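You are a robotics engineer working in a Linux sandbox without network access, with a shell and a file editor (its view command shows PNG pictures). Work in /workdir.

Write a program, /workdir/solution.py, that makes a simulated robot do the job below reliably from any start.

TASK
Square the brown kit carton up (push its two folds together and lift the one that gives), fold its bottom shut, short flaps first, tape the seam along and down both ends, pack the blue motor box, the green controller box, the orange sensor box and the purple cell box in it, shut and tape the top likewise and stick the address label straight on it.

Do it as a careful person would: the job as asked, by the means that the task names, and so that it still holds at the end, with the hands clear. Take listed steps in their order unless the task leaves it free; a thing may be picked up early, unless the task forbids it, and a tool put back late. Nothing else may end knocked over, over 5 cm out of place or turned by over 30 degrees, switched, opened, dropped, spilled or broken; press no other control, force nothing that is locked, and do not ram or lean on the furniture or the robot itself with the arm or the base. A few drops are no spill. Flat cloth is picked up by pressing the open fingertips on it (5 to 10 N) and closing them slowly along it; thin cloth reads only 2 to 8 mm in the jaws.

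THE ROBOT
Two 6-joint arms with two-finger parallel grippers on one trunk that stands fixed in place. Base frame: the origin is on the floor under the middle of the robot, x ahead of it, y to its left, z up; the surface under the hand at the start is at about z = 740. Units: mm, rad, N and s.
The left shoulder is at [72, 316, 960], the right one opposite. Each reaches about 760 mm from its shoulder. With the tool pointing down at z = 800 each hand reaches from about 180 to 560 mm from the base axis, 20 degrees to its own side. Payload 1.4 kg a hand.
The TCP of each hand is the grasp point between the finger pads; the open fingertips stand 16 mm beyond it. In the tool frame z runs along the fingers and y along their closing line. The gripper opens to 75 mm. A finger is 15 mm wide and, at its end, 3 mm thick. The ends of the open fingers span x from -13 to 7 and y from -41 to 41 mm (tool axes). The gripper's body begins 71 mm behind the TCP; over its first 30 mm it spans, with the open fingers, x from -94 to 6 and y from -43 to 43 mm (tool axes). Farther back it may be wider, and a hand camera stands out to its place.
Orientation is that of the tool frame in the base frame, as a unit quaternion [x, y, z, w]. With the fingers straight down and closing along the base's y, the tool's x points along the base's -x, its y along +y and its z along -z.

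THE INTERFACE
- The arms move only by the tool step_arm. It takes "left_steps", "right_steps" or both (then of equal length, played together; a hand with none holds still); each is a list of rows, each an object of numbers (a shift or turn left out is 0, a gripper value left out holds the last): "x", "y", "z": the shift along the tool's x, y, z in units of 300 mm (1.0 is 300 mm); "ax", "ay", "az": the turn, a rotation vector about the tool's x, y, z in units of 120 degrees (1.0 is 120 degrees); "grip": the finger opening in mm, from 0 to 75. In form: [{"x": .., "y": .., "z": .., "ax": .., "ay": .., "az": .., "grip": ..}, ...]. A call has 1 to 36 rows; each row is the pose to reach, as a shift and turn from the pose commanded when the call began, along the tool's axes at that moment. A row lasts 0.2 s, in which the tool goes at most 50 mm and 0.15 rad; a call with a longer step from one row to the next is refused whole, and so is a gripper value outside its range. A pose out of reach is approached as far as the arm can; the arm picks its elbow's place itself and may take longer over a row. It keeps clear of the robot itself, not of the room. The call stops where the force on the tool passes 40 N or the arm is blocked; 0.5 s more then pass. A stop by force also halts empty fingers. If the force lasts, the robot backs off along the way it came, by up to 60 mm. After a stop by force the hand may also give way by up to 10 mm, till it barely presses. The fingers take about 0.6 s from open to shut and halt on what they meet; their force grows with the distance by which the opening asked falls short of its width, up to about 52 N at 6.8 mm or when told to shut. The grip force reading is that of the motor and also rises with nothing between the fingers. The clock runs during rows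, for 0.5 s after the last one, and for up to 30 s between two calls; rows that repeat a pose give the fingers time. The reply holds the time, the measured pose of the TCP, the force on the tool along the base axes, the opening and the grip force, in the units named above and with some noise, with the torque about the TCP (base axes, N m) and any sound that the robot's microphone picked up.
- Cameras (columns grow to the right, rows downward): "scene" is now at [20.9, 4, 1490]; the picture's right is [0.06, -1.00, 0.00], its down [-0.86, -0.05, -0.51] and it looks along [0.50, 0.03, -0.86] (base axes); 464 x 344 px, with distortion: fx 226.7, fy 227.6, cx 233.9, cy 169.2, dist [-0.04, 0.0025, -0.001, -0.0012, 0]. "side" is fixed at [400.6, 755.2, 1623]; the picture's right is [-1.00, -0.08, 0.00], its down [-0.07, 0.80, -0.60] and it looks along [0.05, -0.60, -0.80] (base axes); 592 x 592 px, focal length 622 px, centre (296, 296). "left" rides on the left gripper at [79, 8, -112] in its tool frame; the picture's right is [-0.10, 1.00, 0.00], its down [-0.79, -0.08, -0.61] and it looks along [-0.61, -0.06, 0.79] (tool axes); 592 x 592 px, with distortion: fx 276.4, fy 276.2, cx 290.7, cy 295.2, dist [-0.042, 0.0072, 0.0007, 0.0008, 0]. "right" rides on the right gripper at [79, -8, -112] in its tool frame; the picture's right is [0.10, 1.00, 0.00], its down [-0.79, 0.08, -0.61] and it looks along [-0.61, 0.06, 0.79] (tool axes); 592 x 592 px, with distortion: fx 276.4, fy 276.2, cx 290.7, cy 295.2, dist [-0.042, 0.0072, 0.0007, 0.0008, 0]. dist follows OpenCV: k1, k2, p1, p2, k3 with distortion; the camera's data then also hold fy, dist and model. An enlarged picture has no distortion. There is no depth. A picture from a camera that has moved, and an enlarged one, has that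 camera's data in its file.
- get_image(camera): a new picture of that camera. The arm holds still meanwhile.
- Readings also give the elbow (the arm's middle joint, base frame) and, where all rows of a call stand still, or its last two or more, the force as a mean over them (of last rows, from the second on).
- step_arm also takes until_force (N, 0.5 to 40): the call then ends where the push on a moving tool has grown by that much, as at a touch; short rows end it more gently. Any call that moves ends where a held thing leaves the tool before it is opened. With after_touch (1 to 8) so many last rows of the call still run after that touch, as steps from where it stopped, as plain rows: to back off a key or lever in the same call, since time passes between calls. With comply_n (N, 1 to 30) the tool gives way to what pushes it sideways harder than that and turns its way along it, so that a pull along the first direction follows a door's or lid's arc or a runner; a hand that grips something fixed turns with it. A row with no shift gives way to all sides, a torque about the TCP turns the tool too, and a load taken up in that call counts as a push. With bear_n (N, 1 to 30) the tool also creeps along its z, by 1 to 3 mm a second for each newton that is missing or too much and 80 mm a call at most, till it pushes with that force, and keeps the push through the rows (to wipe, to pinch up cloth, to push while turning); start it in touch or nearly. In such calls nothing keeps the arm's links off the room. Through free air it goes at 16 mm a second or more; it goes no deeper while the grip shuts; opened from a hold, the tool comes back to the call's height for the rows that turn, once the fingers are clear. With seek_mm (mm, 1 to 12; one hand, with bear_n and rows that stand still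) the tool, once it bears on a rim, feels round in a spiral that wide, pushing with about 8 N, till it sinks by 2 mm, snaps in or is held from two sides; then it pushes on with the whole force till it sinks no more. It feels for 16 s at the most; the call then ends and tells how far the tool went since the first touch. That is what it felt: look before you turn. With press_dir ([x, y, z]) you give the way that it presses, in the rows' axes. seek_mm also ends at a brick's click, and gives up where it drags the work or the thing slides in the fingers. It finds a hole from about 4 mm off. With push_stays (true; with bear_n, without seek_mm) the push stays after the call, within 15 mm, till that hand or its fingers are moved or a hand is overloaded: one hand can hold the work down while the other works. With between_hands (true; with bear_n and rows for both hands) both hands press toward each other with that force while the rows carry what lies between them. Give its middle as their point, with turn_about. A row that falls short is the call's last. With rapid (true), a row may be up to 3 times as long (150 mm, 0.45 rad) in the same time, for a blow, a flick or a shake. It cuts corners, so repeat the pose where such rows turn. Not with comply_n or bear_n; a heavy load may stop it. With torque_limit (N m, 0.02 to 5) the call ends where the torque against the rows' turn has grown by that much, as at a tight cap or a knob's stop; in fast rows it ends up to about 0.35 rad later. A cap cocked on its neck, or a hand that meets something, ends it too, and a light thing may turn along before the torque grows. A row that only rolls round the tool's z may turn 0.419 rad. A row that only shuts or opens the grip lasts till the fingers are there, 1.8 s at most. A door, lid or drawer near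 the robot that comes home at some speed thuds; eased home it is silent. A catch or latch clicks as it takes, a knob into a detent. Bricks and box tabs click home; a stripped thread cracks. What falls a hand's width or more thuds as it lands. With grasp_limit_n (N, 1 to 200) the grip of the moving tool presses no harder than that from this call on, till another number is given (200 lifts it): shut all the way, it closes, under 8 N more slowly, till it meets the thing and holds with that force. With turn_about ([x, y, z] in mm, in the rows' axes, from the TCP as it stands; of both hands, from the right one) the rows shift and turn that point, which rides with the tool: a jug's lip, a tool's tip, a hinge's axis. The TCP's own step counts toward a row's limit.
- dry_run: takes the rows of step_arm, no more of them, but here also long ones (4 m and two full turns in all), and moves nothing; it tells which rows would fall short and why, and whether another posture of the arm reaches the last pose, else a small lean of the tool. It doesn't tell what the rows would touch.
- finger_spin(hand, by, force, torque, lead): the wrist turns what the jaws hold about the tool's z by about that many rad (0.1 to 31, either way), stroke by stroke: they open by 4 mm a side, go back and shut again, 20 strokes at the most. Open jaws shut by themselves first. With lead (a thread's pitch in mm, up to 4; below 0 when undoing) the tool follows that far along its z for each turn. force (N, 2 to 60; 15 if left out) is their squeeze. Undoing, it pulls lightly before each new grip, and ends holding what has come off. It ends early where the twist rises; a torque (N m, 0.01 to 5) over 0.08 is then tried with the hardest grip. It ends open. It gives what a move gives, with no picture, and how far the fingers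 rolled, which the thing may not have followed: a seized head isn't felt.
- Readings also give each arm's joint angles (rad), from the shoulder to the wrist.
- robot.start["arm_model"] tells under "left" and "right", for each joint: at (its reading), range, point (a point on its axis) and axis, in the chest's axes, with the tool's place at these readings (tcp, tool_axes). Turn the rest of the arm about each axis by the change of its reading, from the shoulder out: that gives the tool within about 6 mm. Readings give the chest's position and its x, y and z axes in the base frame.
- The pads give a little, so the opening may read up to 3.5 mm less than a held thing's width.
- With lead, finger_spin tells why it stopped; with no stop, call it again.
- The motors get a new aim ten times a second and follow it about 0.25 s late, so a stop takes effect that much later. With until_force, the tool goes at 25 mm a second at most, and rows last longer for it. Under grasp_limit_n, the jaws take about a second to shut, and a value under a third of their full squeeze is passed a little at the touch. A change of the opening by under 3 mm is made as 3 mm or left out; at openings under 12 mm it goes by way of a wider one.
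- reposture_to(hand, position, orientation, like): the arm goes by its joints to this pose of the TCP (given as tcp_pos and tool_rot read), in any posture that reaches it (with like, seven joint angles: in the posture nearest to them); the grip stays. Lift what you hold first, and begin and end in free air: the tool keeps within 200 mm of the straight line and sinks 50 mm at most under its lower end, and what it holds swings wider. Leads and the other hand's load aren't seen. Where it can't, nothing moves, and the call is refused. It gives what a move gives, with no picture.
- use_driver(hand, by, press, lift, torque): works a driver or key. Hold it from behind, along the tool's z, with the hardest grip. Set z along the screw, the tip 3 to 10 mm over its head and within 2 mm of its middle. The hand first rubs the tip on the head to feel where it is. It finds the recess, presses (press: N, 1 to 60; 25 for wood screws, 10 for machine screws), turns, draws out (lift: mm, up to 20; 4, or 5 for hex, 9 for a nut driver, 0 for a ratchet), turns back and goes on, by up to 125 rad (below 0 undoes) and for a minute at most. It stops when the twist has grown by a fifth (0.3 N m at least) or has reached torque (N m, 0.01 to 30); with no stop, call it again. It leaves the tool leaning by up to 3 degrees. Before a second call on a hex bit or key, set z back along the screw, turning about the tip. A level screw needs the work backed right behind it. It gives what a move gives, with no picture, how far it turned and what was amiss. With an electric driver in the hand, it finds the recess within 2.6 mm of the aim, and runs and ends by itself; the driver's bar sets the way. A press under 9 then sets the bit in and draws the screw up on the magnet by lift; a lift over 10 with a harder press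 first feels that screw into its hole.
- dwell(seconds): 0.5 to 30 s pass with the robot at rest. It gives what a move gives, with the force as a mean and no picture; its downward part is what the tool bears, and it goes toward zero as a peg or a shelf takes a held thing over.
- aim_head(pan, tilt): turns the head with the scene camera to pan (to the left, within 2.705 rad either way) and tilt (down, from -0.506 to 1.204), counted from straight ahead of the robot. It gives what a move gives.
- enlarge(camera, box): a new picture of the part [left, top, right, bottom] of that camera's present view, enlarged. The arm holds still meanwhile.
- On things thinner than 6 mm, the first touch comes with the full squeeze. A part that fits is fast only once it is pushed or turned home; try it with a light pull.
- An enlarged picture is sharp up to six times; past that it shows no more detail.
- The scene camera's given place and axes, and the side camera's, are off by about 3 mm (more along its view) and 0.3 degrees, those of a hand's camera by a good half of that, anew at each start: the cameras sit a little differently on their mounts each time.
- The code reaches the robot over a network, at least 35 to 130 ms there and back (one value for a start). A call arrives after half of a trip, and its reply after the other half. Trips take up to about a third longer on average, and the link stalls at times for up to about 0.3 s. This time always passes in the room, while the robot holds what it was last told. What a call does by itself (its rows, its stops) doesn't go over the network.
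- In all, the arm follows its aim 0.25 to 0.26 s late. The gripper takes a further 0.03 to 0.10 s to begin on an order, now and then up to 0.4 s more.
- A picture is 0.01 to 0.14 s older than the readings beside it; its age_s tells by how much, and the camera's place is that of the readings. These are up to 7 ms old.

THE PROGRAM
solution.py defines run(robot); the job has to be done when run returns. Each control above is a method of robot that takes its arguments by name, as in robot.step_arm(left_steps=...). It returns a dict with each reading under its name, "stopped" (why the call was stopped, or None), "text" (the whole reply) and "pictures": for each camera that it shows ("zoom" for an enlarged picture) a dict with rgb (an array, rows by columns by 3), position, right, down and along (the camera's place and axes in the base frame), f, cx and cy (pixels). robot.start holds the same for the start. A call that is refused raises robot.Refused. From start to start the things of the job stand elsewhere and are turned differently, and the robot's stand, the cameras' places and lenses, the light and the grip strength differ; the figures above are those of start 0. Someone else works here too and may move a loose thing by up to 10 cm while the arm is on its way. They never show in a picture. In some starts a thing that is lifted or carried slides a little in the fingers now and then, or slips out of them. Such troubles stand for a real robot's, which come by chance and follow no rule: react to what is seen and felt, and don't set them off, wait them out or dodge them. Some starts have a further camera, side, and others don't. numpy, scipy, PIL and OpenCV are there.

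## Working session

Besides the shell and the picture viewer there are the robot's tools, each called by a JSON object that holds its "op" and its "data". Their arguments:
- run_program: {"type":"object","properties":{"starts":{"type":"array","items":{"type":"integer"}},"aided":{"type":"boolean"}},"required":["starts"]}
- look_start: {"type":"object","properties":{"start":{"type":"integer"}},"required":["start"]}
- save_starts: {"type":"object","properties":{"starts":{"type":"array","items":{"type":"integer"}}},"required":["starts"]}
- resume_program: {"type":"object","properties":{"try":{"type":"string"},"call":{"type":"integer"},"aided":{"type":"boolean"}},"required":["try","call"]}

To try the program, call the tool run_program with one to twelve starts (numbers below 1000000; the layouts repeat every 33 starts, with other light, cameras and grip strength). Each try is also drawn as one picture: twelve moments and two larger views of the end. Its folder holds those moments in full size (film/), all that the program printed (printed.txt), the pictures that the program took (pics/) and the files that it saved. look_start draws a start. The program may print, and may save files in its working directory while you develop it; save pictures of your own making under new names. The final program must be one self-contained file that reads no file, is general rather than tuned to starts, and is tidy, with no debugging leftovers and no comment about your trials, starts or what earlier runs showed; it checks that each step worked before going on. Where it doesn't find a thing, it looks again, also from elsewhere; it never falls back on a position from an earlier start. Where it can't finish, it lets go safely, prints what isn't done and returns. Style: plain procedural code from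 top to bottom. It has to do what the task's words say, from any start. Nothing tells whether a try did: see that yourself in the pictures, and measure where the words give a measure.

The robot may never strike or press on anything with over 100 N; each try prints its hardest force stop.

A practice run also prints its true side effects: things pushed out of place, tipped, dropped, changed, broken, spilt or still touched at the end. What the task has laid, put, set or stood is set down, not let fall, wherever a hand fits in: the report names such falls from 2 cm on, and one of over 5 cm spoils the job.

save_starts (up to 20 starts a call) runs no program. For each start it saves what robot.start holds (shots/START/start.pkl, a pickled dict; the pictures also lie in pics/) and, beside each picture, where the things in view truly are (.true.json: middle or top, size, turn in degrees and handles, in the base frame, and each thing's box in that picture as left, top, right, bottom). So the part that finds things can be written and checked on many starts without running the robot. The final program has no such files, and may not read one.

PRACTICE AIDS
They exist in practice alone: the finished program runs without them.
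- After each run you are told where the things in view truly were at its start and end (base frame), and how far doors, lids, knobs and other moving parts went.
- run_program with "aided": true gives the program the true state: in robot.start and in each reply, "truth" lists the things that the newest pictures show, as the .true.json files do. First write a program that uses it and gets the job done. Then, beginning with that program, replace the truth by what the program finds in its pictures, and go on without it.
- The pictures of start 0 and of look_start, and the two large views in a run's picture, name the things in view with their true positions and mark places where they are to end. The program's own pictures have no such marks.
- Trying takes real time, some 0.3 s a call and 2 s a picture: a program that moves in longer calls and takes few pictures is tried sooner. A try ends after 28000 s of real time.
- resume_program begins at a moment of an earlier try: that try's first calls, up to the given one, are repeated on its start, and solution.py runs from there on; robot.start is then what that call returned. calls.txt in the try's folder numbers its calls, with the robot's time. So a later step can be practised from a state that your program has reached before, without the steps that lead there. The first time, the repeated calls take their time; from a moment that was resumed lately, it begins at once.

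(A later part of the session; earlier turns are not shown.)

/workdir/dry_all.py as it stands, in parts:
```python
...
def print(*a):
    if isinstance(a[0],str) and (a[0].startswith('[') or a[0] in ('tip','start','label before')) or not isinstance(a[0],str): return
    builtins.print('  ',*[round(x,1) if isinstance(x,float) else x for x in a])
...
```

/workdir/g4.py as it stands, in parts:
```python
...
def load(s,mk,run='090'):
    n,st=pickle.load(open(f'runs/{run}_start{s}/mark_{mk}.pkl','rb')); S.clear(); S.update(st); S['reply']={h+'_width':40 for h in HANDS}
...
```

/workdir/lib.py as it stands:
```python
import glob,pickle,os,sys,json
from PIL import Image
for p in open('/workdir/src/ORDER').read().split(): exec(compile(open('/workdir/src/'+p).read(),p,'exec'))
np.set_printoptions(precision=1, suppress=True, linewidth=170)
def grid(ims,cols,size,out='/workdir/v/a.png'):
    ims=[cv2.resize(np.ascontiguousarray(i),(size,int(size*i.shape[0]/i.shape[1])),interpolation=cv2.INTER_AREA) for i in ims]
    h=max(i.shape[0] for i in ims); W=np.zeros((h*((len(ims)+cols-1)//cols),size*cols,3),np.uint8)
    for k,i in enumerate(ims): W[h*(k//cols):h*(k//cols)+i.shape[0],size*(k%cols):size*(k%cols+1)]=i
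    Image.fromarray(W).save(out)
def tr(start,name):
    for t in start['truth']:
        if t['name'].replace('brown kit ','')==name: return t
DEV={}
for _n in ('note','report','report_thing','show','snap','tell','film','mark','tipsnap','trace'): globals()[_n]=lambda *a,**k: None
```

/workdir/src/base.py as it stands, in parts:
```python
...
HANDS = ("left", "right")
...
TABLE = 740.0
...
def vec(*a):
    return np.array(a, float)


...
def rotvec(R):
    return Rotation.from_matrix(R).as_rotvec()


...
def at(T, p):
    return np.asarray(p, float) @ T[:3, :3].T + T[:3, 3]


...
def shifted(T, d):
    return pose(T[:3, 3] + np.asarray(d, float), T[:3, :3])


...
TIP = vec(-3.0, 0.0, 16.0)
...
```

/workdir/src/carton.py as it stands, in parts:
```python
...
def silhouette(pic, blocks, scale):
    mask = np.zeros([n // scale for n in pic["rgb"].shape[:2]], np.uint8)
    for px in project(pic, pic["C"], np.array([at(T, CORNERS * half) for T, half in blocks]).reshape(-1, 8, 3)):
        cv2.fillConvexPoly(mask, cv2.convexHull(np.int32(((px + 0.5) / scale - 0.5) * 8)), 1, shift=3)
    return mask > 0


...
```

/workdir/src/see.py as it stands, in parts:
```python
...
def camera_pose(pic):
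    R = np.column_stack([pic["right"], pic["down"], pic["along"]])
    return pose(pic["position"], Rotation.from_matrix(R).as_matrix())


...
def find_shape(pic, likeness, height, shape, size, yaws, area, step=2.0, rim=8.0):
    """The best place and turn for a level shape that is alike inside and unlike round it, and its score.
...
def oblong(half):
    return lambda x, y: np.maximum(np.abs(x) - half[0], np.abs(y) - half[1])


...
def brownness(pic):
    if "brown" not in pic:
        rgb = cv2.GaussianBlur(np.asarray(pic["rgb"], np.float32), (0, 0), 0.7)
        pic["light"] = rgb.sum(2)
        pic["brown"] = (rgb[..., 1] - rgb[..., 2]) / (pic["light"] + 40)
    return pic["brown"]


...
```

View /workdir/runs/090_start209/film.png

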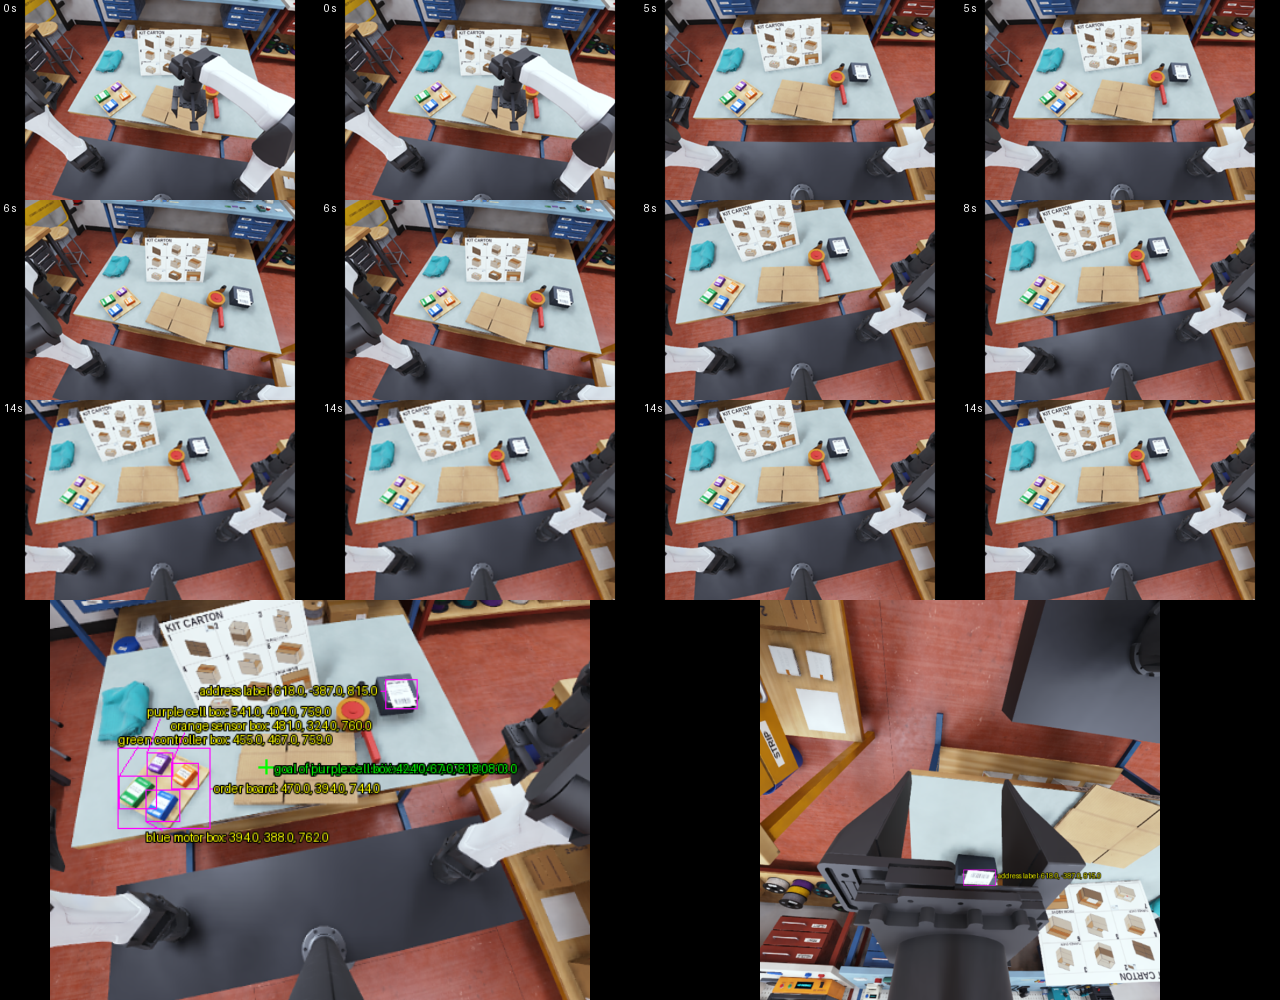

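```bash
cd /workdir && ls shots | wc -l; ls shots | tr '\n' ' '; cat > g6.py <<'E'
from lay import *
def loadpic(f):
    j=json.load(open(f[:-4]+'.json')); pic={k:(np.array(v) if isinstance(v,list) else v) for k,v in j.items()}; pic['rgb']=np.array(Image.open(f).convert('RGB')); pic['C']=camera_pose(pic); return pic
if __name__=='__main__':
  for d in sorted(glob.glob('runs/090_*')):
    f=sorted(glob.glob(d+'/pics/*_scene.png'))[1]; pic=loadpic(f)
    b=brownness(pic); brown=np.clip((b-0.04)/0.04,0,1)
    T,score=find_shape(pic,brown,TABLE+9,oblong((185,125)),224,range(-135,-44,3),(150,800,-450,450),4.0,12.0)
    m=silhouette(pic,[(T,vec(170,110,1))],1); ring=silhouette(pic,[(shifted(T,30*X),vec(240,130,1))],1)&~silhouette(pic,[(T,vec(195,135,1))],1)
    print(d[-3:],round(score,2),'card %.3f'%np.median(b[m]),np.median(pic['rgb'][m],0),'table %.3f'%np.median(b[ring]),np.median(pic['rgb'][ring],0))
E
python3 g6.py
```

```text
33
0 1 10 11 12 13 14 15 16 17 18 19 2 20 21 22 23 24 25 26 27 28 29 3 30 31 32 4 5 6 7 8 9 198 0.88 card 0.108 [185. 152. 100.] table 0.024 [167. 181. 168.]
199 0.89 card 0.091 [220. 176. 125.] table 0.012 [197. 196. 187.]
204 0.89 card 0.095 [161. 135.  94.] table 0.010 [138. 144. 133.]
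207 0.87 card 0.080 [224. 192. 144.] table 0.002 [206. 214. 206.]
209 0.54 card 0.067 [226. 201. 159.] table -0.008 [212. 234. 239.]
215 0.9 card 0.090 [187. 152. 108.] table 0.003 [163. 174. 172.]
216 0.92 card 0.093 [197. 165. 117.] table 0.010 [184. 192. 187.]
218 0.92 card 0.095 [166. 132.  91.] table 0.007 [149. 157. 154.]
220 0.83 card 0.077 [206. 176. 133.] table -0.003 [190. 206. 208.]
225 0.82 card 0.076 [151. 126.  95.] table -0.015 [137. 146. 150.]
226 0.91 card 0.087 [171. 146. 106.] table -0.003 [153. 174. 176.]
230 0.9 card 0.083 [220. 186. 138.] table 0.007 [205. 215. 211.]
```

```bash
cd /workdir && cat src/label.py; grep -A60 "mark step7" runs/090_start204/out.txt | grep -v "^  " | cut -c1-220; echo; grep -A60 "mark step7" runs/090_start218/out.txt | cut -c1-220; ls runs/090_start204/s04*
```

```text
# ---------------------------------------------------------------- the label

PINCH, FREE = -42.0, 98.0


def label_hold(slant, pitch):
    """The tool's pose in the label's frame, with one finger over and one under its near end."""
    return tip_pose(vec(PINCH, -0.4 * slant, 0), rot(Y, pitch) @ rot(Z, slant) @ tool_axes(X, Y))


def pinch_ease(how):
    ways = [S["places"]["label"] @ pose(d) @ label_hold(*how) for d in ((0, 0, 0), (-30, 0, 0), (-40, 0, 90))]
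    return min(ease_of({"right": ways}, 30, ["label"]), 12 + room("right", ways[:1], 30))


def label_place(x):
    """Where the label belongs: on the top's right half, along the seam."""
    o, u, w = mouth("upright", x)
    return pose(o - 33 * w + CARD / 2 * Z, rot(Z, x[2]))


def laying(x, slant, angle, up=0.0):
    """The tool's pose while the label slopes down at an angle from the fingers to the place of its far end."""
    return label_place(x) @ pose(rot(Y, angle) @ vec(-FREE, 0, 0) + (FREE, 0, up)) @ label_hold(slant, 30)


def on_label(hand, x, along, up, push=0.0):
    """A hand's fingertips on the label's middle line; the right ones lie across it."""
    P = label_place(x)
    R = leaning(-P[:3, 1], 0, 30) if hand == "right" else from_side("left", heading(-62)[0], 30, 0)
    return pressing(hand, tip_pose(at(P, (along, 0, up)), R, EDGE), -push * Z, EDGE)


def laying_ease(x, slant):
    right = [laying(x, slant, 45, 35), laying(x, slant, 4), shifted(laying(x, slant, 4, 40), -70 * heading(x[2])[0]), on_label("right", x, 52, 40)]
    pressed = {"left": [on_label("left", x, 25, 0, 7)], "right": [on_label("right", x, along, 0, 8) for along in (-52, 52)]}
    return ease_of({"right": right, "left": [on_label("left", x, 25, 50)]}, 10, pressed=pressed)


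def label_seen(T):
    """The label's pose near a pose as the head's camera shows it, and the share of it that is white."""
    pic = picture("scene", at(T, CORNERS * (110, 100, 20)))
    _, strength, light = colours(pic)
    free = ~pic["hidden"] | (light > np.percentile(light, 90))
    white = np.clip((0.07 - strength) / 0.03, -1, 1) * np.clip(light / np.percentile(light, 97) * 3 - 1, 0, 1) - 0.4
    seen, paper = match(pic, [T], [(CORNERS * LABEL, white * free)])
    note('label',(pic,T)); print(f"[{DEV['n']}] label seen",table_numbers(inv(T)@seen),share_of(white, paper)+0.4)
    return seen, share_of(white, paper) + 0.4


def take_label(how):
    """Pinches the label's near end and peels it off the feeder; tells whether the feeder is empty then."""
    L = S["places"]["label"]

    def hold(back, up=0.0):
        return L @ pose([-back, 0, up]) @ label_hold(*how)

    travel({**PARK, "right": hold(40, 40)}, grips={"right": 30})
    seen = see_label(picture("scene", at(L, CORNERS * (150, 150, 40))), round_about(L, 170)); print('label before', seen is not None and table_numbers(inv(L)@seen))
    if seen is None or gap(seen, L)[0] > 10:
        if gap(find("label", round_about(L, 250)), L)[0] > 10:
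            return False
        travel({"right": hold(40, 40)})
    move({"right": hold(30)}, speed=100)
    settle({"right": hold(30)}, 1.0)
    move({"right": shifted(S["aim"]["right"], 30 * L[:3, 0])}, speed=80)
    settle({"right": hold(0)})
    move({}, grips={"right": 0}, grasp_limit_n=20); show('pinched', ['right'])
    move({"right": hold(20, 10)}, speed=50)
    move({"right": hold(40, 90)}, speed=70)
    travel({"right": laying(S["carton"][1], how[0], 45, 35)}, hold=1)
    if see_label(picture("scene", at(L, CORNERS * (150, 150, 40))), round_about(L, 170)) is None:
        return True
    find("label", round_about(L, 250))
    return False


def lay_label(slant):
    """Sets the label's far end down, lowers the rest after it, lets go of it and presses it on all along."""
    if not carton_stayed(5):
        slide = S["carton"][1] - vec(0, 0, 180 * round((S["carton"][1][2] - 35) / 180), 0)
        carton_is("upright", slide)
        travel({"right": laying(slide, slant, 45, 35)})
    x = S["carton"][1]
    move({"right": laying(x, slant, 45, 8)}, speed=70)
    settle({"right": laying(x, slant, 45, 8)}); label_seen(label_place(x) @ pose([11, 0, 47], rot(Y, 43)))
    lag = S["aim"]["right"][:3, 3] - laying(x, slant, 45, 8)[:3, 3]
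    move({"right": [shifted(laying(x, slant, angle), lag) for angle in (43, 35, 25, 15, 8, 4)]}, speed=60); show('laid',['right'])
    travel({"left": on_label("left", x, 25, 50)}, grips={"left": 0})
    move({"left": [on_label("left", x, 25, 8), on_label("left", x, 25, 0, 6)]}, speed=70)
    move({}, grips={"right": 8})
    T, u = S["aim"]["right"], heading(x[2])[0]
    move({"right": [shifted(T, -32 * u), shifted(T, 40 * Z - 70 * u)]}, speed=50); film('laid',label_place(x)[:3,3],300)
    back_off(["left"])
    travel({"left": PARK["left"], "right": on_label("right", x, 52, 40)}, grips={"right": 40})
    move({"right": [on_label("right", x, along, *dab) for along in np.linspace(52, -52, 9) for dab in ((12, 0), (0, 0), (0, 8), (0, 8), (0, 0), (12, 0))]}, speed=120)
    back_off(["right"])


def stick_label():
    holds = [(slant, pitch) for pitch in (25, 33, 41, 49) for slant in (15, 30, 0)]
    places = [(a, b, yaw) for yaw in (32, 42, 52, 62) for a in (420, 400, 440) for b in (20, -10, 50, -40, -70)]
    for _ in range(5):
        score, how = easiest(holds, pinch_ease, 6); print('pinch',how,score)
        if score < -30:
            raise Trouble("the label is out of reach")
        slide_till(lambda x: laying_ease(x, how[0]), places); mark('faced')
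        if take_label(how):
            break
    else:
        raise Trouble("I can't take the label")
    lay_label(how[0])
    find_carton()
    P = label_place(S["carton"][1])
    seen, share = label_seen(P)
    if share < 0.5 or gap(seen, P)[0] > 25 or gap(seen, P)[1] > 0.15:
        raise Trouble("the label doesn't lie straight on the top")
== mark step7 call 430 t 664.2
pinch (15, 25) 9.1065282326044
slide till [431.1  14.3 -23.8  87.3] [420.   20.   32.   87.3] 25.0
tips upright [431.1  14.3 -23.8  87.3] [420.   20.   32.   87.3] {'left': (np.float64(25.0), (0, 0, -40)), 'right': (np.float64(25.0), (0, 0, -40))}
[432] stayed [ 0.1 -0.2 -0.1 -0. ] 103/106
[433] slid l tip [378.8  93.2 816.7] off [-12.1  28.5 -27. ] roff [5.8 4.9 4. ] F [ 2.   5.2 -0.8] w 0.0 m 0.55 
[433] slid r tip [457.9 -48.7 820.6] off [ 14.8 -28.6  -9.5] roff [-5.9 -2.  -4. ] F [-2.6 -5.5  0.1] w 0.0 m 0.65 
[434] slid carton ([381.0, 94.0, 792.0], 22.0, 90) bbf=90.0 btf=90.5 bw=92.6 fbf=90.0 ftf=90.5 lbf=89.7 ltf=97.9 rbf=89.7 rtf=95.7
[439] SEEN upright [417.3  20.5  21.7  87.1] share 1.00 
== mark faced call 439 t 677.4
label before [-0.4 -0.   0.4]
[446] pinched r tip [ 464.1 -391.2  826.2] off [ 2.6 -0.9  9.8] roff [-0.9 -2.1  0.1] F [-0.9 -0.2  1.3] w 0.7 m 0.22 
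I have to stop: I can't find the label. Not done: stick the label on.
Traceback (most recent call last):
<run_path>.Trouble: I can't find the label


== mark step7 call 419 t 653.3
pinch (15, 25) 25.0
slide till [425.5  13.9 -24.1  88. ] [420.  20.  32.  88.] 25.0
tips upright [425.5  13.9 -24.1  88. ] [420.  20.  32.  88.] {'left': (np.float64(25.0), (0, 0, -40)), 'right': (np.float64(25.0), (0, 0, -40))}
[421] stayed [ 0.1 -0.2 -0.  -0.1] 107/107
[422] slid l tip [383.2  92.9 817.7] off [ -8.4  28.7 -26.9] roff [6.2 4.5 4.3] F [ 0.2  5.2 -1.8] w 0.0 m 0.58 
[422] slid r tip [455.9 -54.  817.3] off [ 13.1 -33.6 -11.9] roff [-7.1 -1.6 -4.3] F [-1.6 -7.3  0.5] w 0.0 m 0.63 
[423] slid carton ([382.0, 86.0, 792.0], 20.0, 90) bbf=90.0 btf=90.5 bw=92.6 fbf=90.0 ftf=90.0 lbf=89.7 ltf=95.4 rtf=95.4 rw=87.4
[428] SEEN upright [414.   15.2  20.1  87.7] share 1.00 
== mark faced call 428 t 667.0
label before [0.2 0.1 0. ]
[435] pinched r tip [ 431.7 -495.1  828.8] off [ 1.7 -2.1 15.6] roff [-0.5 -3.   1.5] F [-2.   0.   2.8] w 0.3 m 0.56 
[440] stayed [ 0.1 -0.1 -0.  -0.1] 83/84
[443] label seen [21. -9. -6.] 0.8080333177999922
[444] laid r tip [390.  -34.7 857.3] off [ 1.7 -0.6  7.3] roff [ 0.4 -1.5  0.1] F [-1.1 -0.7  3. ] w 0.3 m 0.37 
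[449] laid carton ([383.0, 86.0, 792.0], 20.0, 90) bbf=90.0 btf=90.4 bw=92.6 fbf=90.0 ftf=90.0 ltf=95.4 lw=87.4 rtf=94.3 rw=87.4
[459] SEEN upright [414.9  15.1  20.2  87.5] share 0.94 
[460] label seen [ 0.2 -0.5 -1.1] 0.9039453501519983
== mark step8 call 460 t 729.4
The carton is packed, taped and labelled.
runs/090_start204/s0400_down.png
runs/090_start204/s0404_off.png
runs/090_start204/s0434_slid.png
```

```bash
cd /workdir && cat > g7.py <<'E'
from lay import *
import sys
d=glob.glob(f'runs/{sys.argv[1]}*')[0]; a,b=int(sys.argv[2]),int(sys.argv[3]); hands=sys.argv[4:] or HANDS
for r in map(json.loads,open(d+'/rec.jsonl')):
    if a<=r['n']<=b:
        for h in hands:
            T,A=np.array(r[h]['T']),np.array(r[h]['aim'])
            print(r['n'],r['t'],h[0],'tip',at(T,TIP),'off',at(T,TIP)-at(A,TIP),'roff',np.degrees(rotvec(T[:3,:3]@A[:3,:3].T)),'F',r[h]['F'],'w',r[h]['w'],(r['stop'] or '')[:60])
E
python3 g7.py 090_start204 440 451 right; python3 g7.py 090_start218 429 440 right; grep "^#45[01]" runs/090_start204/log.txt | cut -c1-100; ls runs/090_start204/pics | tail -12
python3 - <<'E'
from PIL import Image
import glob
fs=sorted(glob.glob('runs/090_start204/pics/*.png'))[-6:]
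im=Image.new('RGB',(1500,760))
for i,f in enumerate(fs):
    a=Image.open(f); a=a.resize((500,371)); im.paste(a,((i%3)*500,(i//3)*380))
im.save('v/a.png')
E
```

```text
441 683.9 r tip [ 421.7 -374.3  855.9] off [0.4 0.1 0.9] roff [-0.4 -0.4 -0.2] F [-2.1, -1.7, 3.1] w 29.9 
443 685.2 r tip [ 428.  -376.6  813.6] off [-2.7  1.5 -1.4] roff [0.  0.1 0. ] F [-0.8, -0.2, 2.8] w 29.9 
444 686.0 r tip [ 430.7 -378.   814.2] off [-2.7  1.4 -2.3] roff [0.  0.1 0. ] F [-1.1, -0.3, -2.2] w 29.9 
445 687.0 r tip [ 459.3 -389.5  814.5] off [-2.2  0.8 -1.9] roff [0.1 0.2 0. ] F [-2.4, 0.2, -3.2] w 29.9 
446 692.6 r tip [ 464.1 -391.2  826.2] off [ 2.6 -0.9  9.8] roff [-0.9 -2.1  0.1] F [-0.9, -0.2, 1.3] w 0.7 
447 693.8 r tip [ 441.7 -381.3  825.4] off [1.7 0.3 0.4] roff [-0.4 -0.2 -0.3] F [0.5, -0.2, -3.1] w 0.4 
448 695.5 r tip [ 421.9 -374.9  905.8] off [ 0.5 -0.4  0.8] roff [-0.3 -0.2 -0.4] F [1.5, 0.5, -1.7] w 0.4 
449 698.2 r tip [420.3 -20.6 950.6] off [0.8 0.  1.8] roff [ 0.3 -0.3 -0.1] F [-2.2, -1.1, 0.0] w 0.4 
451 703.5 r tip [ 192.6 -499.5  968.3] off [-0.4  0.5 -0.7] roff [ 0. -0.  0.] F [2.6, -1.5, -0.1] w 0.4 
429 671.2 r tip [ 387.  -494.5  856.8] off [-0.5 -2.9  1.8] roff [-0.7  0.1 -0.1] F [0.1, -1.6, 0.6] w 30.0 
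431 672.6 r tip [ 394.3 -491.5  816.9] off [-3.2  0.6  1.9] roff [ 0.1 -0.1 -0.1] F [-0.3, 1.2, 2.0] w 30.0 
432 673.3 r tip [ 398.1 -493.2  814.8] off [-2.5 -0.6  1.8] roff [-0.  -0.3 -0. ] F [-0.8, -0.8, 0.9] w 30.0 
433 674.1 r tip [ 398.2 -493.3  814.7] off [-1.8 -1.8  1.5] roff [-0.  -0.3 -0. ] F [-1.3, -0.1, 1.6] w 30.0 
434 675.1 r tip [ 427.1 -493.6  814.5] off [-2.9 -0.6  1.2] roff [ 0.3 -0.3 -0. ] F [-1.7, 1.6, 0.9] w 30.0 
435 677.5 r tip [ 431.7 -495.1  828.8] off [ 1.7 -2.1 15.6] roff [-0.5 -3.   1.5] F [-2.0, 0.0, 2.8] w 0.3 
436 678.6 r tip [ 409.7 -492.3  827.7] off [2.2 0.2 2.7] roff [-0.2 -1.1  0.6] F [1.0, -0.6, -1.8] w 0.3 
437 680.4 r tip [ 386.4 -490.4  900.4] off [-1.1  1.2 -4.6] roff [ 0.3  0.4 -0.2] F [-1.1, 1.0, -0.8] w 0.3 
438 684.1 r tip [414. -28. 946.] off [-0.9 -2.  -2.8] roff [-0.4  0.3  0.1] F [0.1, 0.1, 0.0] w 0.3 
#450 enlarge {'camera': 'scene', 'box': [271, 107, 396, 200]} real 3278.5 stopped=None | 3.57 times;
#451 step_arm {'right_steps': 23, 'rapid': True} real 3313.1 stopped=None | t: 703.5 | left_tcp_pos:
497_zoom.json
497_zoom.png
499_zoom.json
499_zoom.png
500_zoom.json
500_zoom.png
502_scene.json
502_scene.png
503_zoom.json
503_zoom.png
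505_scene.json
505_scene.png
```

View /workdir/v/a.png

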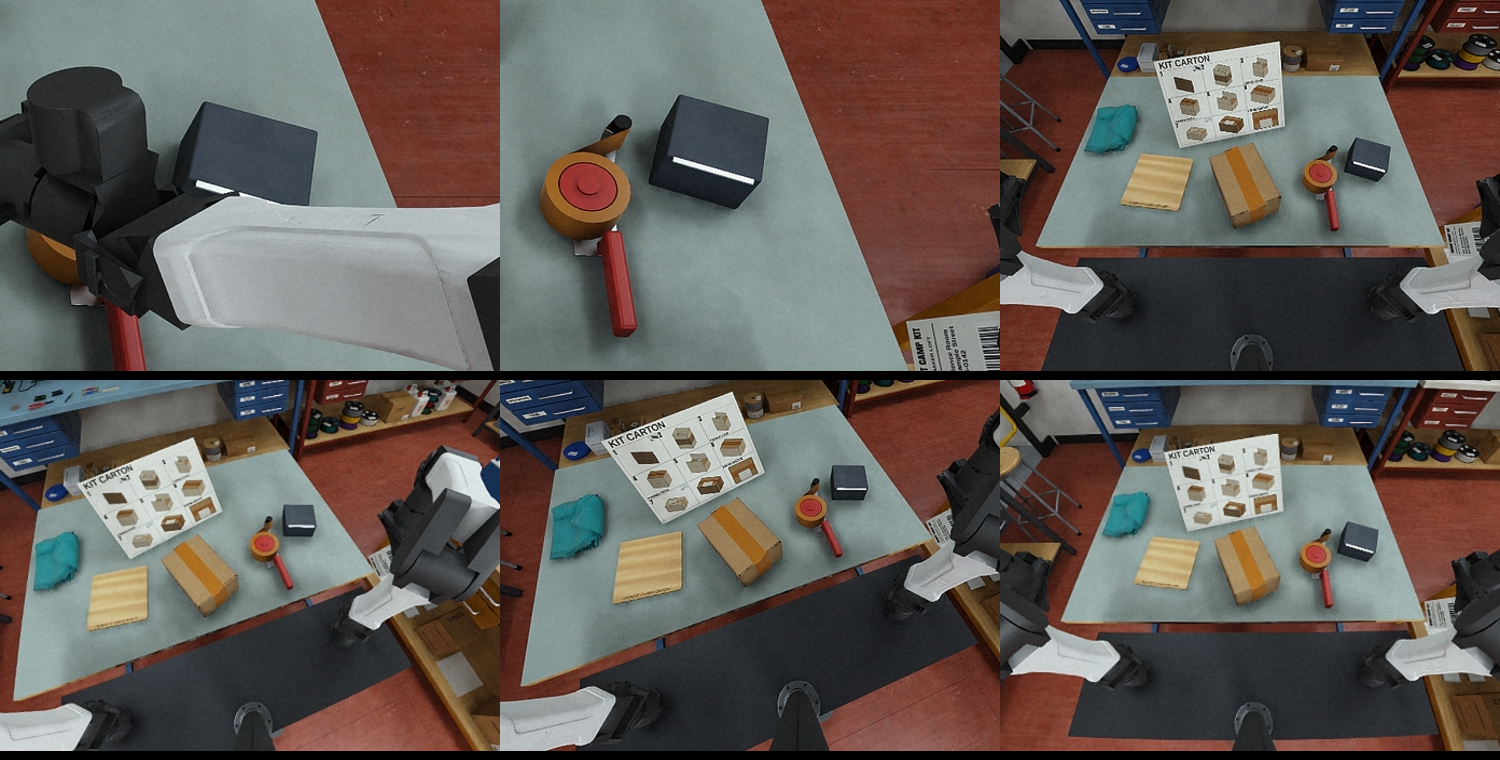

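```bash
cd /workdir; wc -l src/*.py; cat src/base.py
```

```text
   319 src/base.py
   122 src/cal.py
   167 src/carton.py
    95 src/clear.py
   150 src/dev.py
   128 src/flaps.py
   119 src/label.py
    51 src/main.py
   108 src/pack.py
   219 src/see.py
   180 src/square.py
   246 src/tape.py
   195 src/things.py
   174 src/turn.py
  2273 total
import itertools
import math
import numpy as np
import cv2
from scipy.spatial.transform import Rotation

HANDS = ("left", "right")
SIDE = {"left": 1.0, "right": -1.0}
TABLE = 740.0
X, Y, Z = np.eye(3)
S = {}


class Trouble(Exception):
    """A step that cannot be finished."""


# ---------------------------------------------------------------- geometry

def vec(*a):
    return np.array(a, float)


def unit(v):
    v = np.asarray(v, float)
    return v / np.linalg.norm(v)


def spin(w):
    """The rotation by a rotation vector in rad."""
    return cv2.Rodrigues(np.asarray(w, float))[0]


def rot(axis, deg):
    return spin(unit(axis) * math.radians(deg))


def rotvec(R):
    return Rotation.from_matrix(R).as_rotvec()


def pose(p, R=np.eye(3)):
    T = np.eye(4)
    T[:3, :3] = R
    T[:3, 3] = p
    return T


def inv(T):
    return pose(-T[:3, :3].T @ T[:3, 3], T[:3, :3].T)


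def at(T, p):
    return np.asarray(p, float) @ T[:3, :3].T + T[:3, 3]


def nudge(x):
    """A small change of pose from three shifts in mm and three turns in degrees."""
    return pose(x[:3], spin(np.radians(x[3:6])))


def shifted(T, d):
    return pose(T[:3, 3] + np.asarray(d, float), T[:3, :3])


def turned(T, point, axis, deg):
    R = rot(axis, deg)
    return pose(point + R @ (T[:3, 3] - point), R @ T[:3, :3])


def tool_axes(z, x):
    """Tool orientation with the fingers along z and the hand camera toward x."""
    z = unit(z)
    y = unit(np.cross(z, x))
    return np.column_stack([np.cross(y, z), y, z])


def blend(A, B, t):
    w = rotvec(A[:3, :3].T @ B[:3, :3])
    return pose(A[:3, 3] + t * (B[:3, 3] - A[:3, 3]), A[:3, :3] @ spin(w * t))


def gap(A, B):
    return np.linalg.norm(A[:3, 3] - B[:3, 3]), np.linalg.norm(rotvec(A[:3, :3].T @ B[:3, :3]))


# ---------------------------------------------------------------- kinematics

LOW = vec(-2.583, -1.536, 0.035, -1.536, 0.035, -2.059)
HIGH = vec(3.019, 2.059, 3.054, 1.536, 3.107, 2.059)
WRIST = vec(-44.0, 0.0, -166.3)
UPPER, FORE, FORE_BEND, NECK = 264.0, math.hypot(60, 245), math.atan2(60, 245), 74.0
TIP = vec(-3.0, 0.0, 16.0)
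STIFF = vec(80, 80, 80, 10, 11, 10)
FLEX = np.radians([0.06, 0.06, 0.06, 0.5, 0.5, 0.5])
WIND_UP, WIND_UP_PER_N = 34.0, 5.0
STAND = [(pose([-30, 0, 1100]), vec(32, 32, 400), 32), (pose([0, 0, 870]), vec(150, 420, 20))]


def chain(hand, q):
    """Points and axes of the six joints, and the tool pose, for joint angles q."""
    s = SIDE[hand]
    points = np.array([[60, 0, 919], [80, 0, 960], [80, 0, 1224], [20, 0, 1469], [20, 0, 1543], [20, 0, 1543.0]])
    points[:, 1] = 300 * s
    axes = np.array([-s * Z, Y, Y, Y, -s * X, Y])
    T = pose([64, 133.7 * s, 1543], np.column_stack([X, s * Z, -s * Y]))
    for i in range(5, -1, -1):
        R = spin(axes[i] * q[i])
        points[i + 1:] = (points[i + 1:] - points[i]) @ R.T + points[i]
        axes[i + 1:] = axes[i + 1:] @ R.T
        T = pose(R @ (T[:3, 3] - points[i]) + points[i], R @ T[:3, :3])
    return points, axes, T


def joints_for(hand, T):
    """Joint angles for a tool pose and their least distance from a limit in rad (below 0: out of reach)."""
    s = SIDE[hand]
    w = at(T, WRIST) - vec(60, 300 * s, 960)
    swing = math.atan2(w[1], w[0])
    c, n = math.cos(swing), math.sin(swing)
    R = np.array([[c, n, 0], [-n, c, 0], [0, 0, 1]]) @ T[:3, :3]
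    z = R[:, 2]
    q5 = math.acos(max(-1, min(1, -s * z[1])))
    pitch = math.atan2(z[0], z[2])
    if pitch < -1.0:
        pitch += 2 * math.pi
    out = math.hypot(w[0], w[1]) - 20 - NECK * math.sin(pitch)
    up = w[2] - NECK * math.cos(pitch)
    d = math.hypot(out, up)
    bend = math.acos(max(-1, min(1, (d * d - UPPER ** 2 - FORE ** 2) / (2 * UPPER * FORE))))
    q2 = math.atan2(out, up) - math.atan2(FORE * math.sin(bend), UPPER + FORE * math.cos(bend))
    q3 = bend + FORE_BEND
    ref = vec(math.cos(pitch), 0, -math.sin(pitch))
    q6 = math.atan2(-s * np.cross(ref, R[:, 0]) @ z, ref @ R[:, 0])
    q = vec(-s * swing, q2, q3, pitch - q2 - q3, q5, q6)
    margin = min((q - LOW).min(), (HIGH - q).min(), (UPPER + FORE - d) / 150)
    return q, margin


def weight_torque(hand, q):
    """What the arm's own weight does to each joint, in N m."""
    points, axes, T = chain(hand, q)
    centres = np.vstack([points[1], (points[1:4] + points[2:5]) / 2, points[4], at(T, [-27, 0, -101])])
    weights = vec(0, 13.7, 9.8, 4.4, 3.9, 7.2)
    total = np.cumsum(weights[::-1])[::-1]
    levers = np.cumsum((centres * weights[:, None])[::-1], 0)[::-1] - total[:, None] * points
    return (axes[:, 1] * levers[:, 0] - axes[:, 0] * levers[:, 1]) / 1000


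def true_pose(hand, q, error=None):
    """Where the tool truly is at motor angles q; error holds the joints' zero errors and the arm's base error."""
    error = S["error"][hand] if error is None else error
    base = pose([60, 300 * SIDE[hand], 920])
    T = chain(hand, q + np.radians(error[:6]) + FLEX * weight_torque(hand, q))[2]
    return base @ nudge(error[6:12]) @ inv(base) @ T


def motor_joints(hand, T):
    """Motor angles that put the tool truly at T, and their least distance from a limit."""
    error = S["error"][hand]
    base = pose([60, 300 * SIDE[hand], 920])
    q, margin = joints_for(hand, base @ inv(nudge(error[6:12])) @ inv(base) @ T)
    q = q - np.radians(error[:6]) - FLEX * weight_torque(hand, q)
    straight = 1 - math.cos(max(0.0, q[2] - FORE_BEND) / 2)
    return q, min(margin, (q - LOW).min(), (HIGH - q).min(), straight * 3.4)


def reach_margin(hand, poses):
    return min(motor_joints(hand, T)[1] for T in poses)


def tip_pose(point, R, tip=TIP):
    return pose(np.asarray(point, float) - R @ tip, R)


def give(hand, q, push, point):
    """How far each joint has to be wound up for the tool to exert push (N) at one of its points."""
    points, axes, T = chain(hand, q)
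    return (axes * np.cross(at(T, point) - points, np.asarray(push, float))).sum(1) / 1000 * (1 / STIFF + FLEX)


def pressing(hand, T, push, point=TIP):
    """The pose to command so that the soft arm rests at T while it exerts push (N) at a point of the tool,
    or as much of it as the arm allows without taking itself for blocked."""
    q = motor_joints(hand, T)[0]
    wound = give(hand, q, push, point)
    aim = true_pose(hand, q + wound)
    far = np.linalg.norm(aim[:3, 3] - T[:3, 3]) - WIND_UP_PER_N * np.linalg.norm(push)
    return aim if far < WIND_UP else true_pose(hand, q + wound * WIND_UP / far)


def command_for(hand, T):
    """The pose to send for the tool to come to T, making up for the weight of what the hand holds."""
    q, margin = motor_joints(hand, T)
    if margin < -0.08:
        raise Trouble(f"the {hand} hand can't reach {T[:3, 3].round()}")
    if margin < 0: print('beyond reach',hand,T[:3,3],np.degrees(q))
    if hand in S["load"]:
        weight, point = S["load"][hand]
        q = q + give(hand, q, weight * Z, point)
    return chain(hand, np.clip(q, np.maximum(LOW + 0.005, (-9, -9, FORE_BEND + 0.15, -9, -9, -9)), HIGH - 0.005))[2]


# ---------------------------------------------------------------- moving

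def begin(robot):
    S["robot"] = robot
    S["reply"] = robot.start
    S["error"] = {h: np.zeros(12) for h in HANDS}
    S["load"], S["held"], S["taken at"], S["places"], S["flaps"] = {}, {}, {}, {}, {}
    S["heard"], S["stopped"] = "", set()
    S["things"] = {"table": [(pose([600, 0, TABLE - 50]), vec(450, 900, 50))], "stand": STAND}
    S["sent"] = {h: read_pose(h) for h in HANDS}
    S["aim"] = {h: where(h) for h in HANDS}


def read_pose(hand):
    r = S["reply"]
    return pose(r[hand + "_tcp_pos"], Rotation.from_quat(r[hand + "_tool_rot"]).as_matrix())


def under_load(hand, q):
    """Motor angles q with the give of the links under what the hand is pressing on."""
    return q - FLEX * STIFF * (joints_for(hand, S["sent"][hand])[0] - q)


def where(hand):
    return true_pose(hand, under_load(hand, joints_for(hand, read_pose(hand))[0]))


def force(hand):
    return np.array(S["reply"][hand + "_wrist_force"], float)


def width(hand):
    return S["reply"][hand + "_width"]


def call(name, **args):
    r = getattr(S["robot"], name)(**args)
    if "left_tcp_pos" in r:
        S["reply"] = r
    S["heard"] += "".join(line for line in r["text"].split("\n") if line.startswith("heard"))
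    return r


def row_for(start, T, grip):
    D = inv(start) @ T
    row = dict(zip(("x", "y", "z"), map(float, D[:3, 3] / 300)))
    row.update(zip(("ax", "ay", "az"), map(float, rotvec(D[:3, :3]) / math.radians(120))))
    if grip is not None:
        row["grip"] = float(grip)
    return row


def move(paths, speed=200.0, turn=0.68, grips=None, hold=0, **options):
    """Takes the hands through their lists of poses together; tells why it stopped early, or None."""
    paths = {h: ([p] if isinstance(p, np.ndarray) and p.ndim == 2 else list(p)) for h, p in paths.items()}
    grips = grips or {}
    for h in grips:
        paths.setdefault(h, [S["aim"][h]])
    last = {h: S["aim"][h] for h in paths}
    aims = []
    for k in range(max(len(p) for p in paths.values())):
        goal = {h: p[min(k, len(p) - 1)] for h, p in paths.items()}
        gaps = [gap(last[h], goal[h]) for h in paths]
        n = max(1, math.ceil(max(max(d / speed, a / turn) for d, a in gaps) / 0.2 - 1e-6))
        aims += [{h: blend(last[h], goal[h], (i + 1) / n) for h in paths} for i in range(n)]
        last = goal
    aims += [last] * hold
    rapid = speed > 225 or turn > 0.7
    if rapid:
        options["rapid"] = True
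    rows, row_aims, last = [], [], S["sent"]
    for aim in aims:
        row = {h: command_for(h, T) for h, T in aim.items()}
        n = 1 + int(max(max(d / 48, a / 0.145) for d, a in (gap(last[h], row[h]) for h in row)) / (3 if rapid else 1))
        rows += [{h: blend(last[h], row[h], (i + 1) / n) for h in row} for i in range(n)]
        row_aims += [aim] * n
        last = row
    first = 0
    while first < len(rows):
        end = first + 1
        while end < min(len(rows), first + 36) and all(gap(S["sent"][h], T)[1] < 2.0 for h, T in rows[end].items()):
            end += 1
        steps = {h + "_steps": [row_for(S["sent"][h], row[h], grips.get(h)) for row in rows[first:end]] for h in paths}
        reply = call("step_arm", **steps, **options)
        if reply["stopped"] or "as far as the arm can" in reply["text"]:
            S["stopped"] = set(HANDS)
            for h in paths:
                S["sent"][h] = read_pose(h)
                S["aim"][h] = where(h)
            return reply["stopped"] or "out of reach"
        S["sent"].update(rows[end - 1])
        S["aim"].update(row_aims[end - 1])
        first = end
    return None


def start_afresh(hand):
    """After a stop the commanded pose is known only roughly; an absolute move on the spot makes it known again."""
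    r, T = S["reply"], read_pose(hand)
    try:
        call("reposture_to", hand=hand, position=r[hand + "_tcp_pos"], orientation=r[hand + "_tool_rot"], like=r[hand + "_joint angles"])
    except S["robot"].Refused:
        return
    S["sent"][hand] = T
    S["aim"][hand] = where(hand)
    S["stopped"].discard(hand)


def settle(goals, within=1.5, tries=2):
    """Makes up for the joints' friction till the fingertips are at their goals."""
    for _ in range(tries):
        off = {h: at(T, TIP) - at(where(h), TIP) for h, T in goals.items()}
        paths = {h: shifted(S["aim"][h], d * min(1.0, 8 / np.linalg.norm(d))) for h, d in off.items() if np.linalg.norm(d) > within}
        if not paths:
            return
        move(paths)
```

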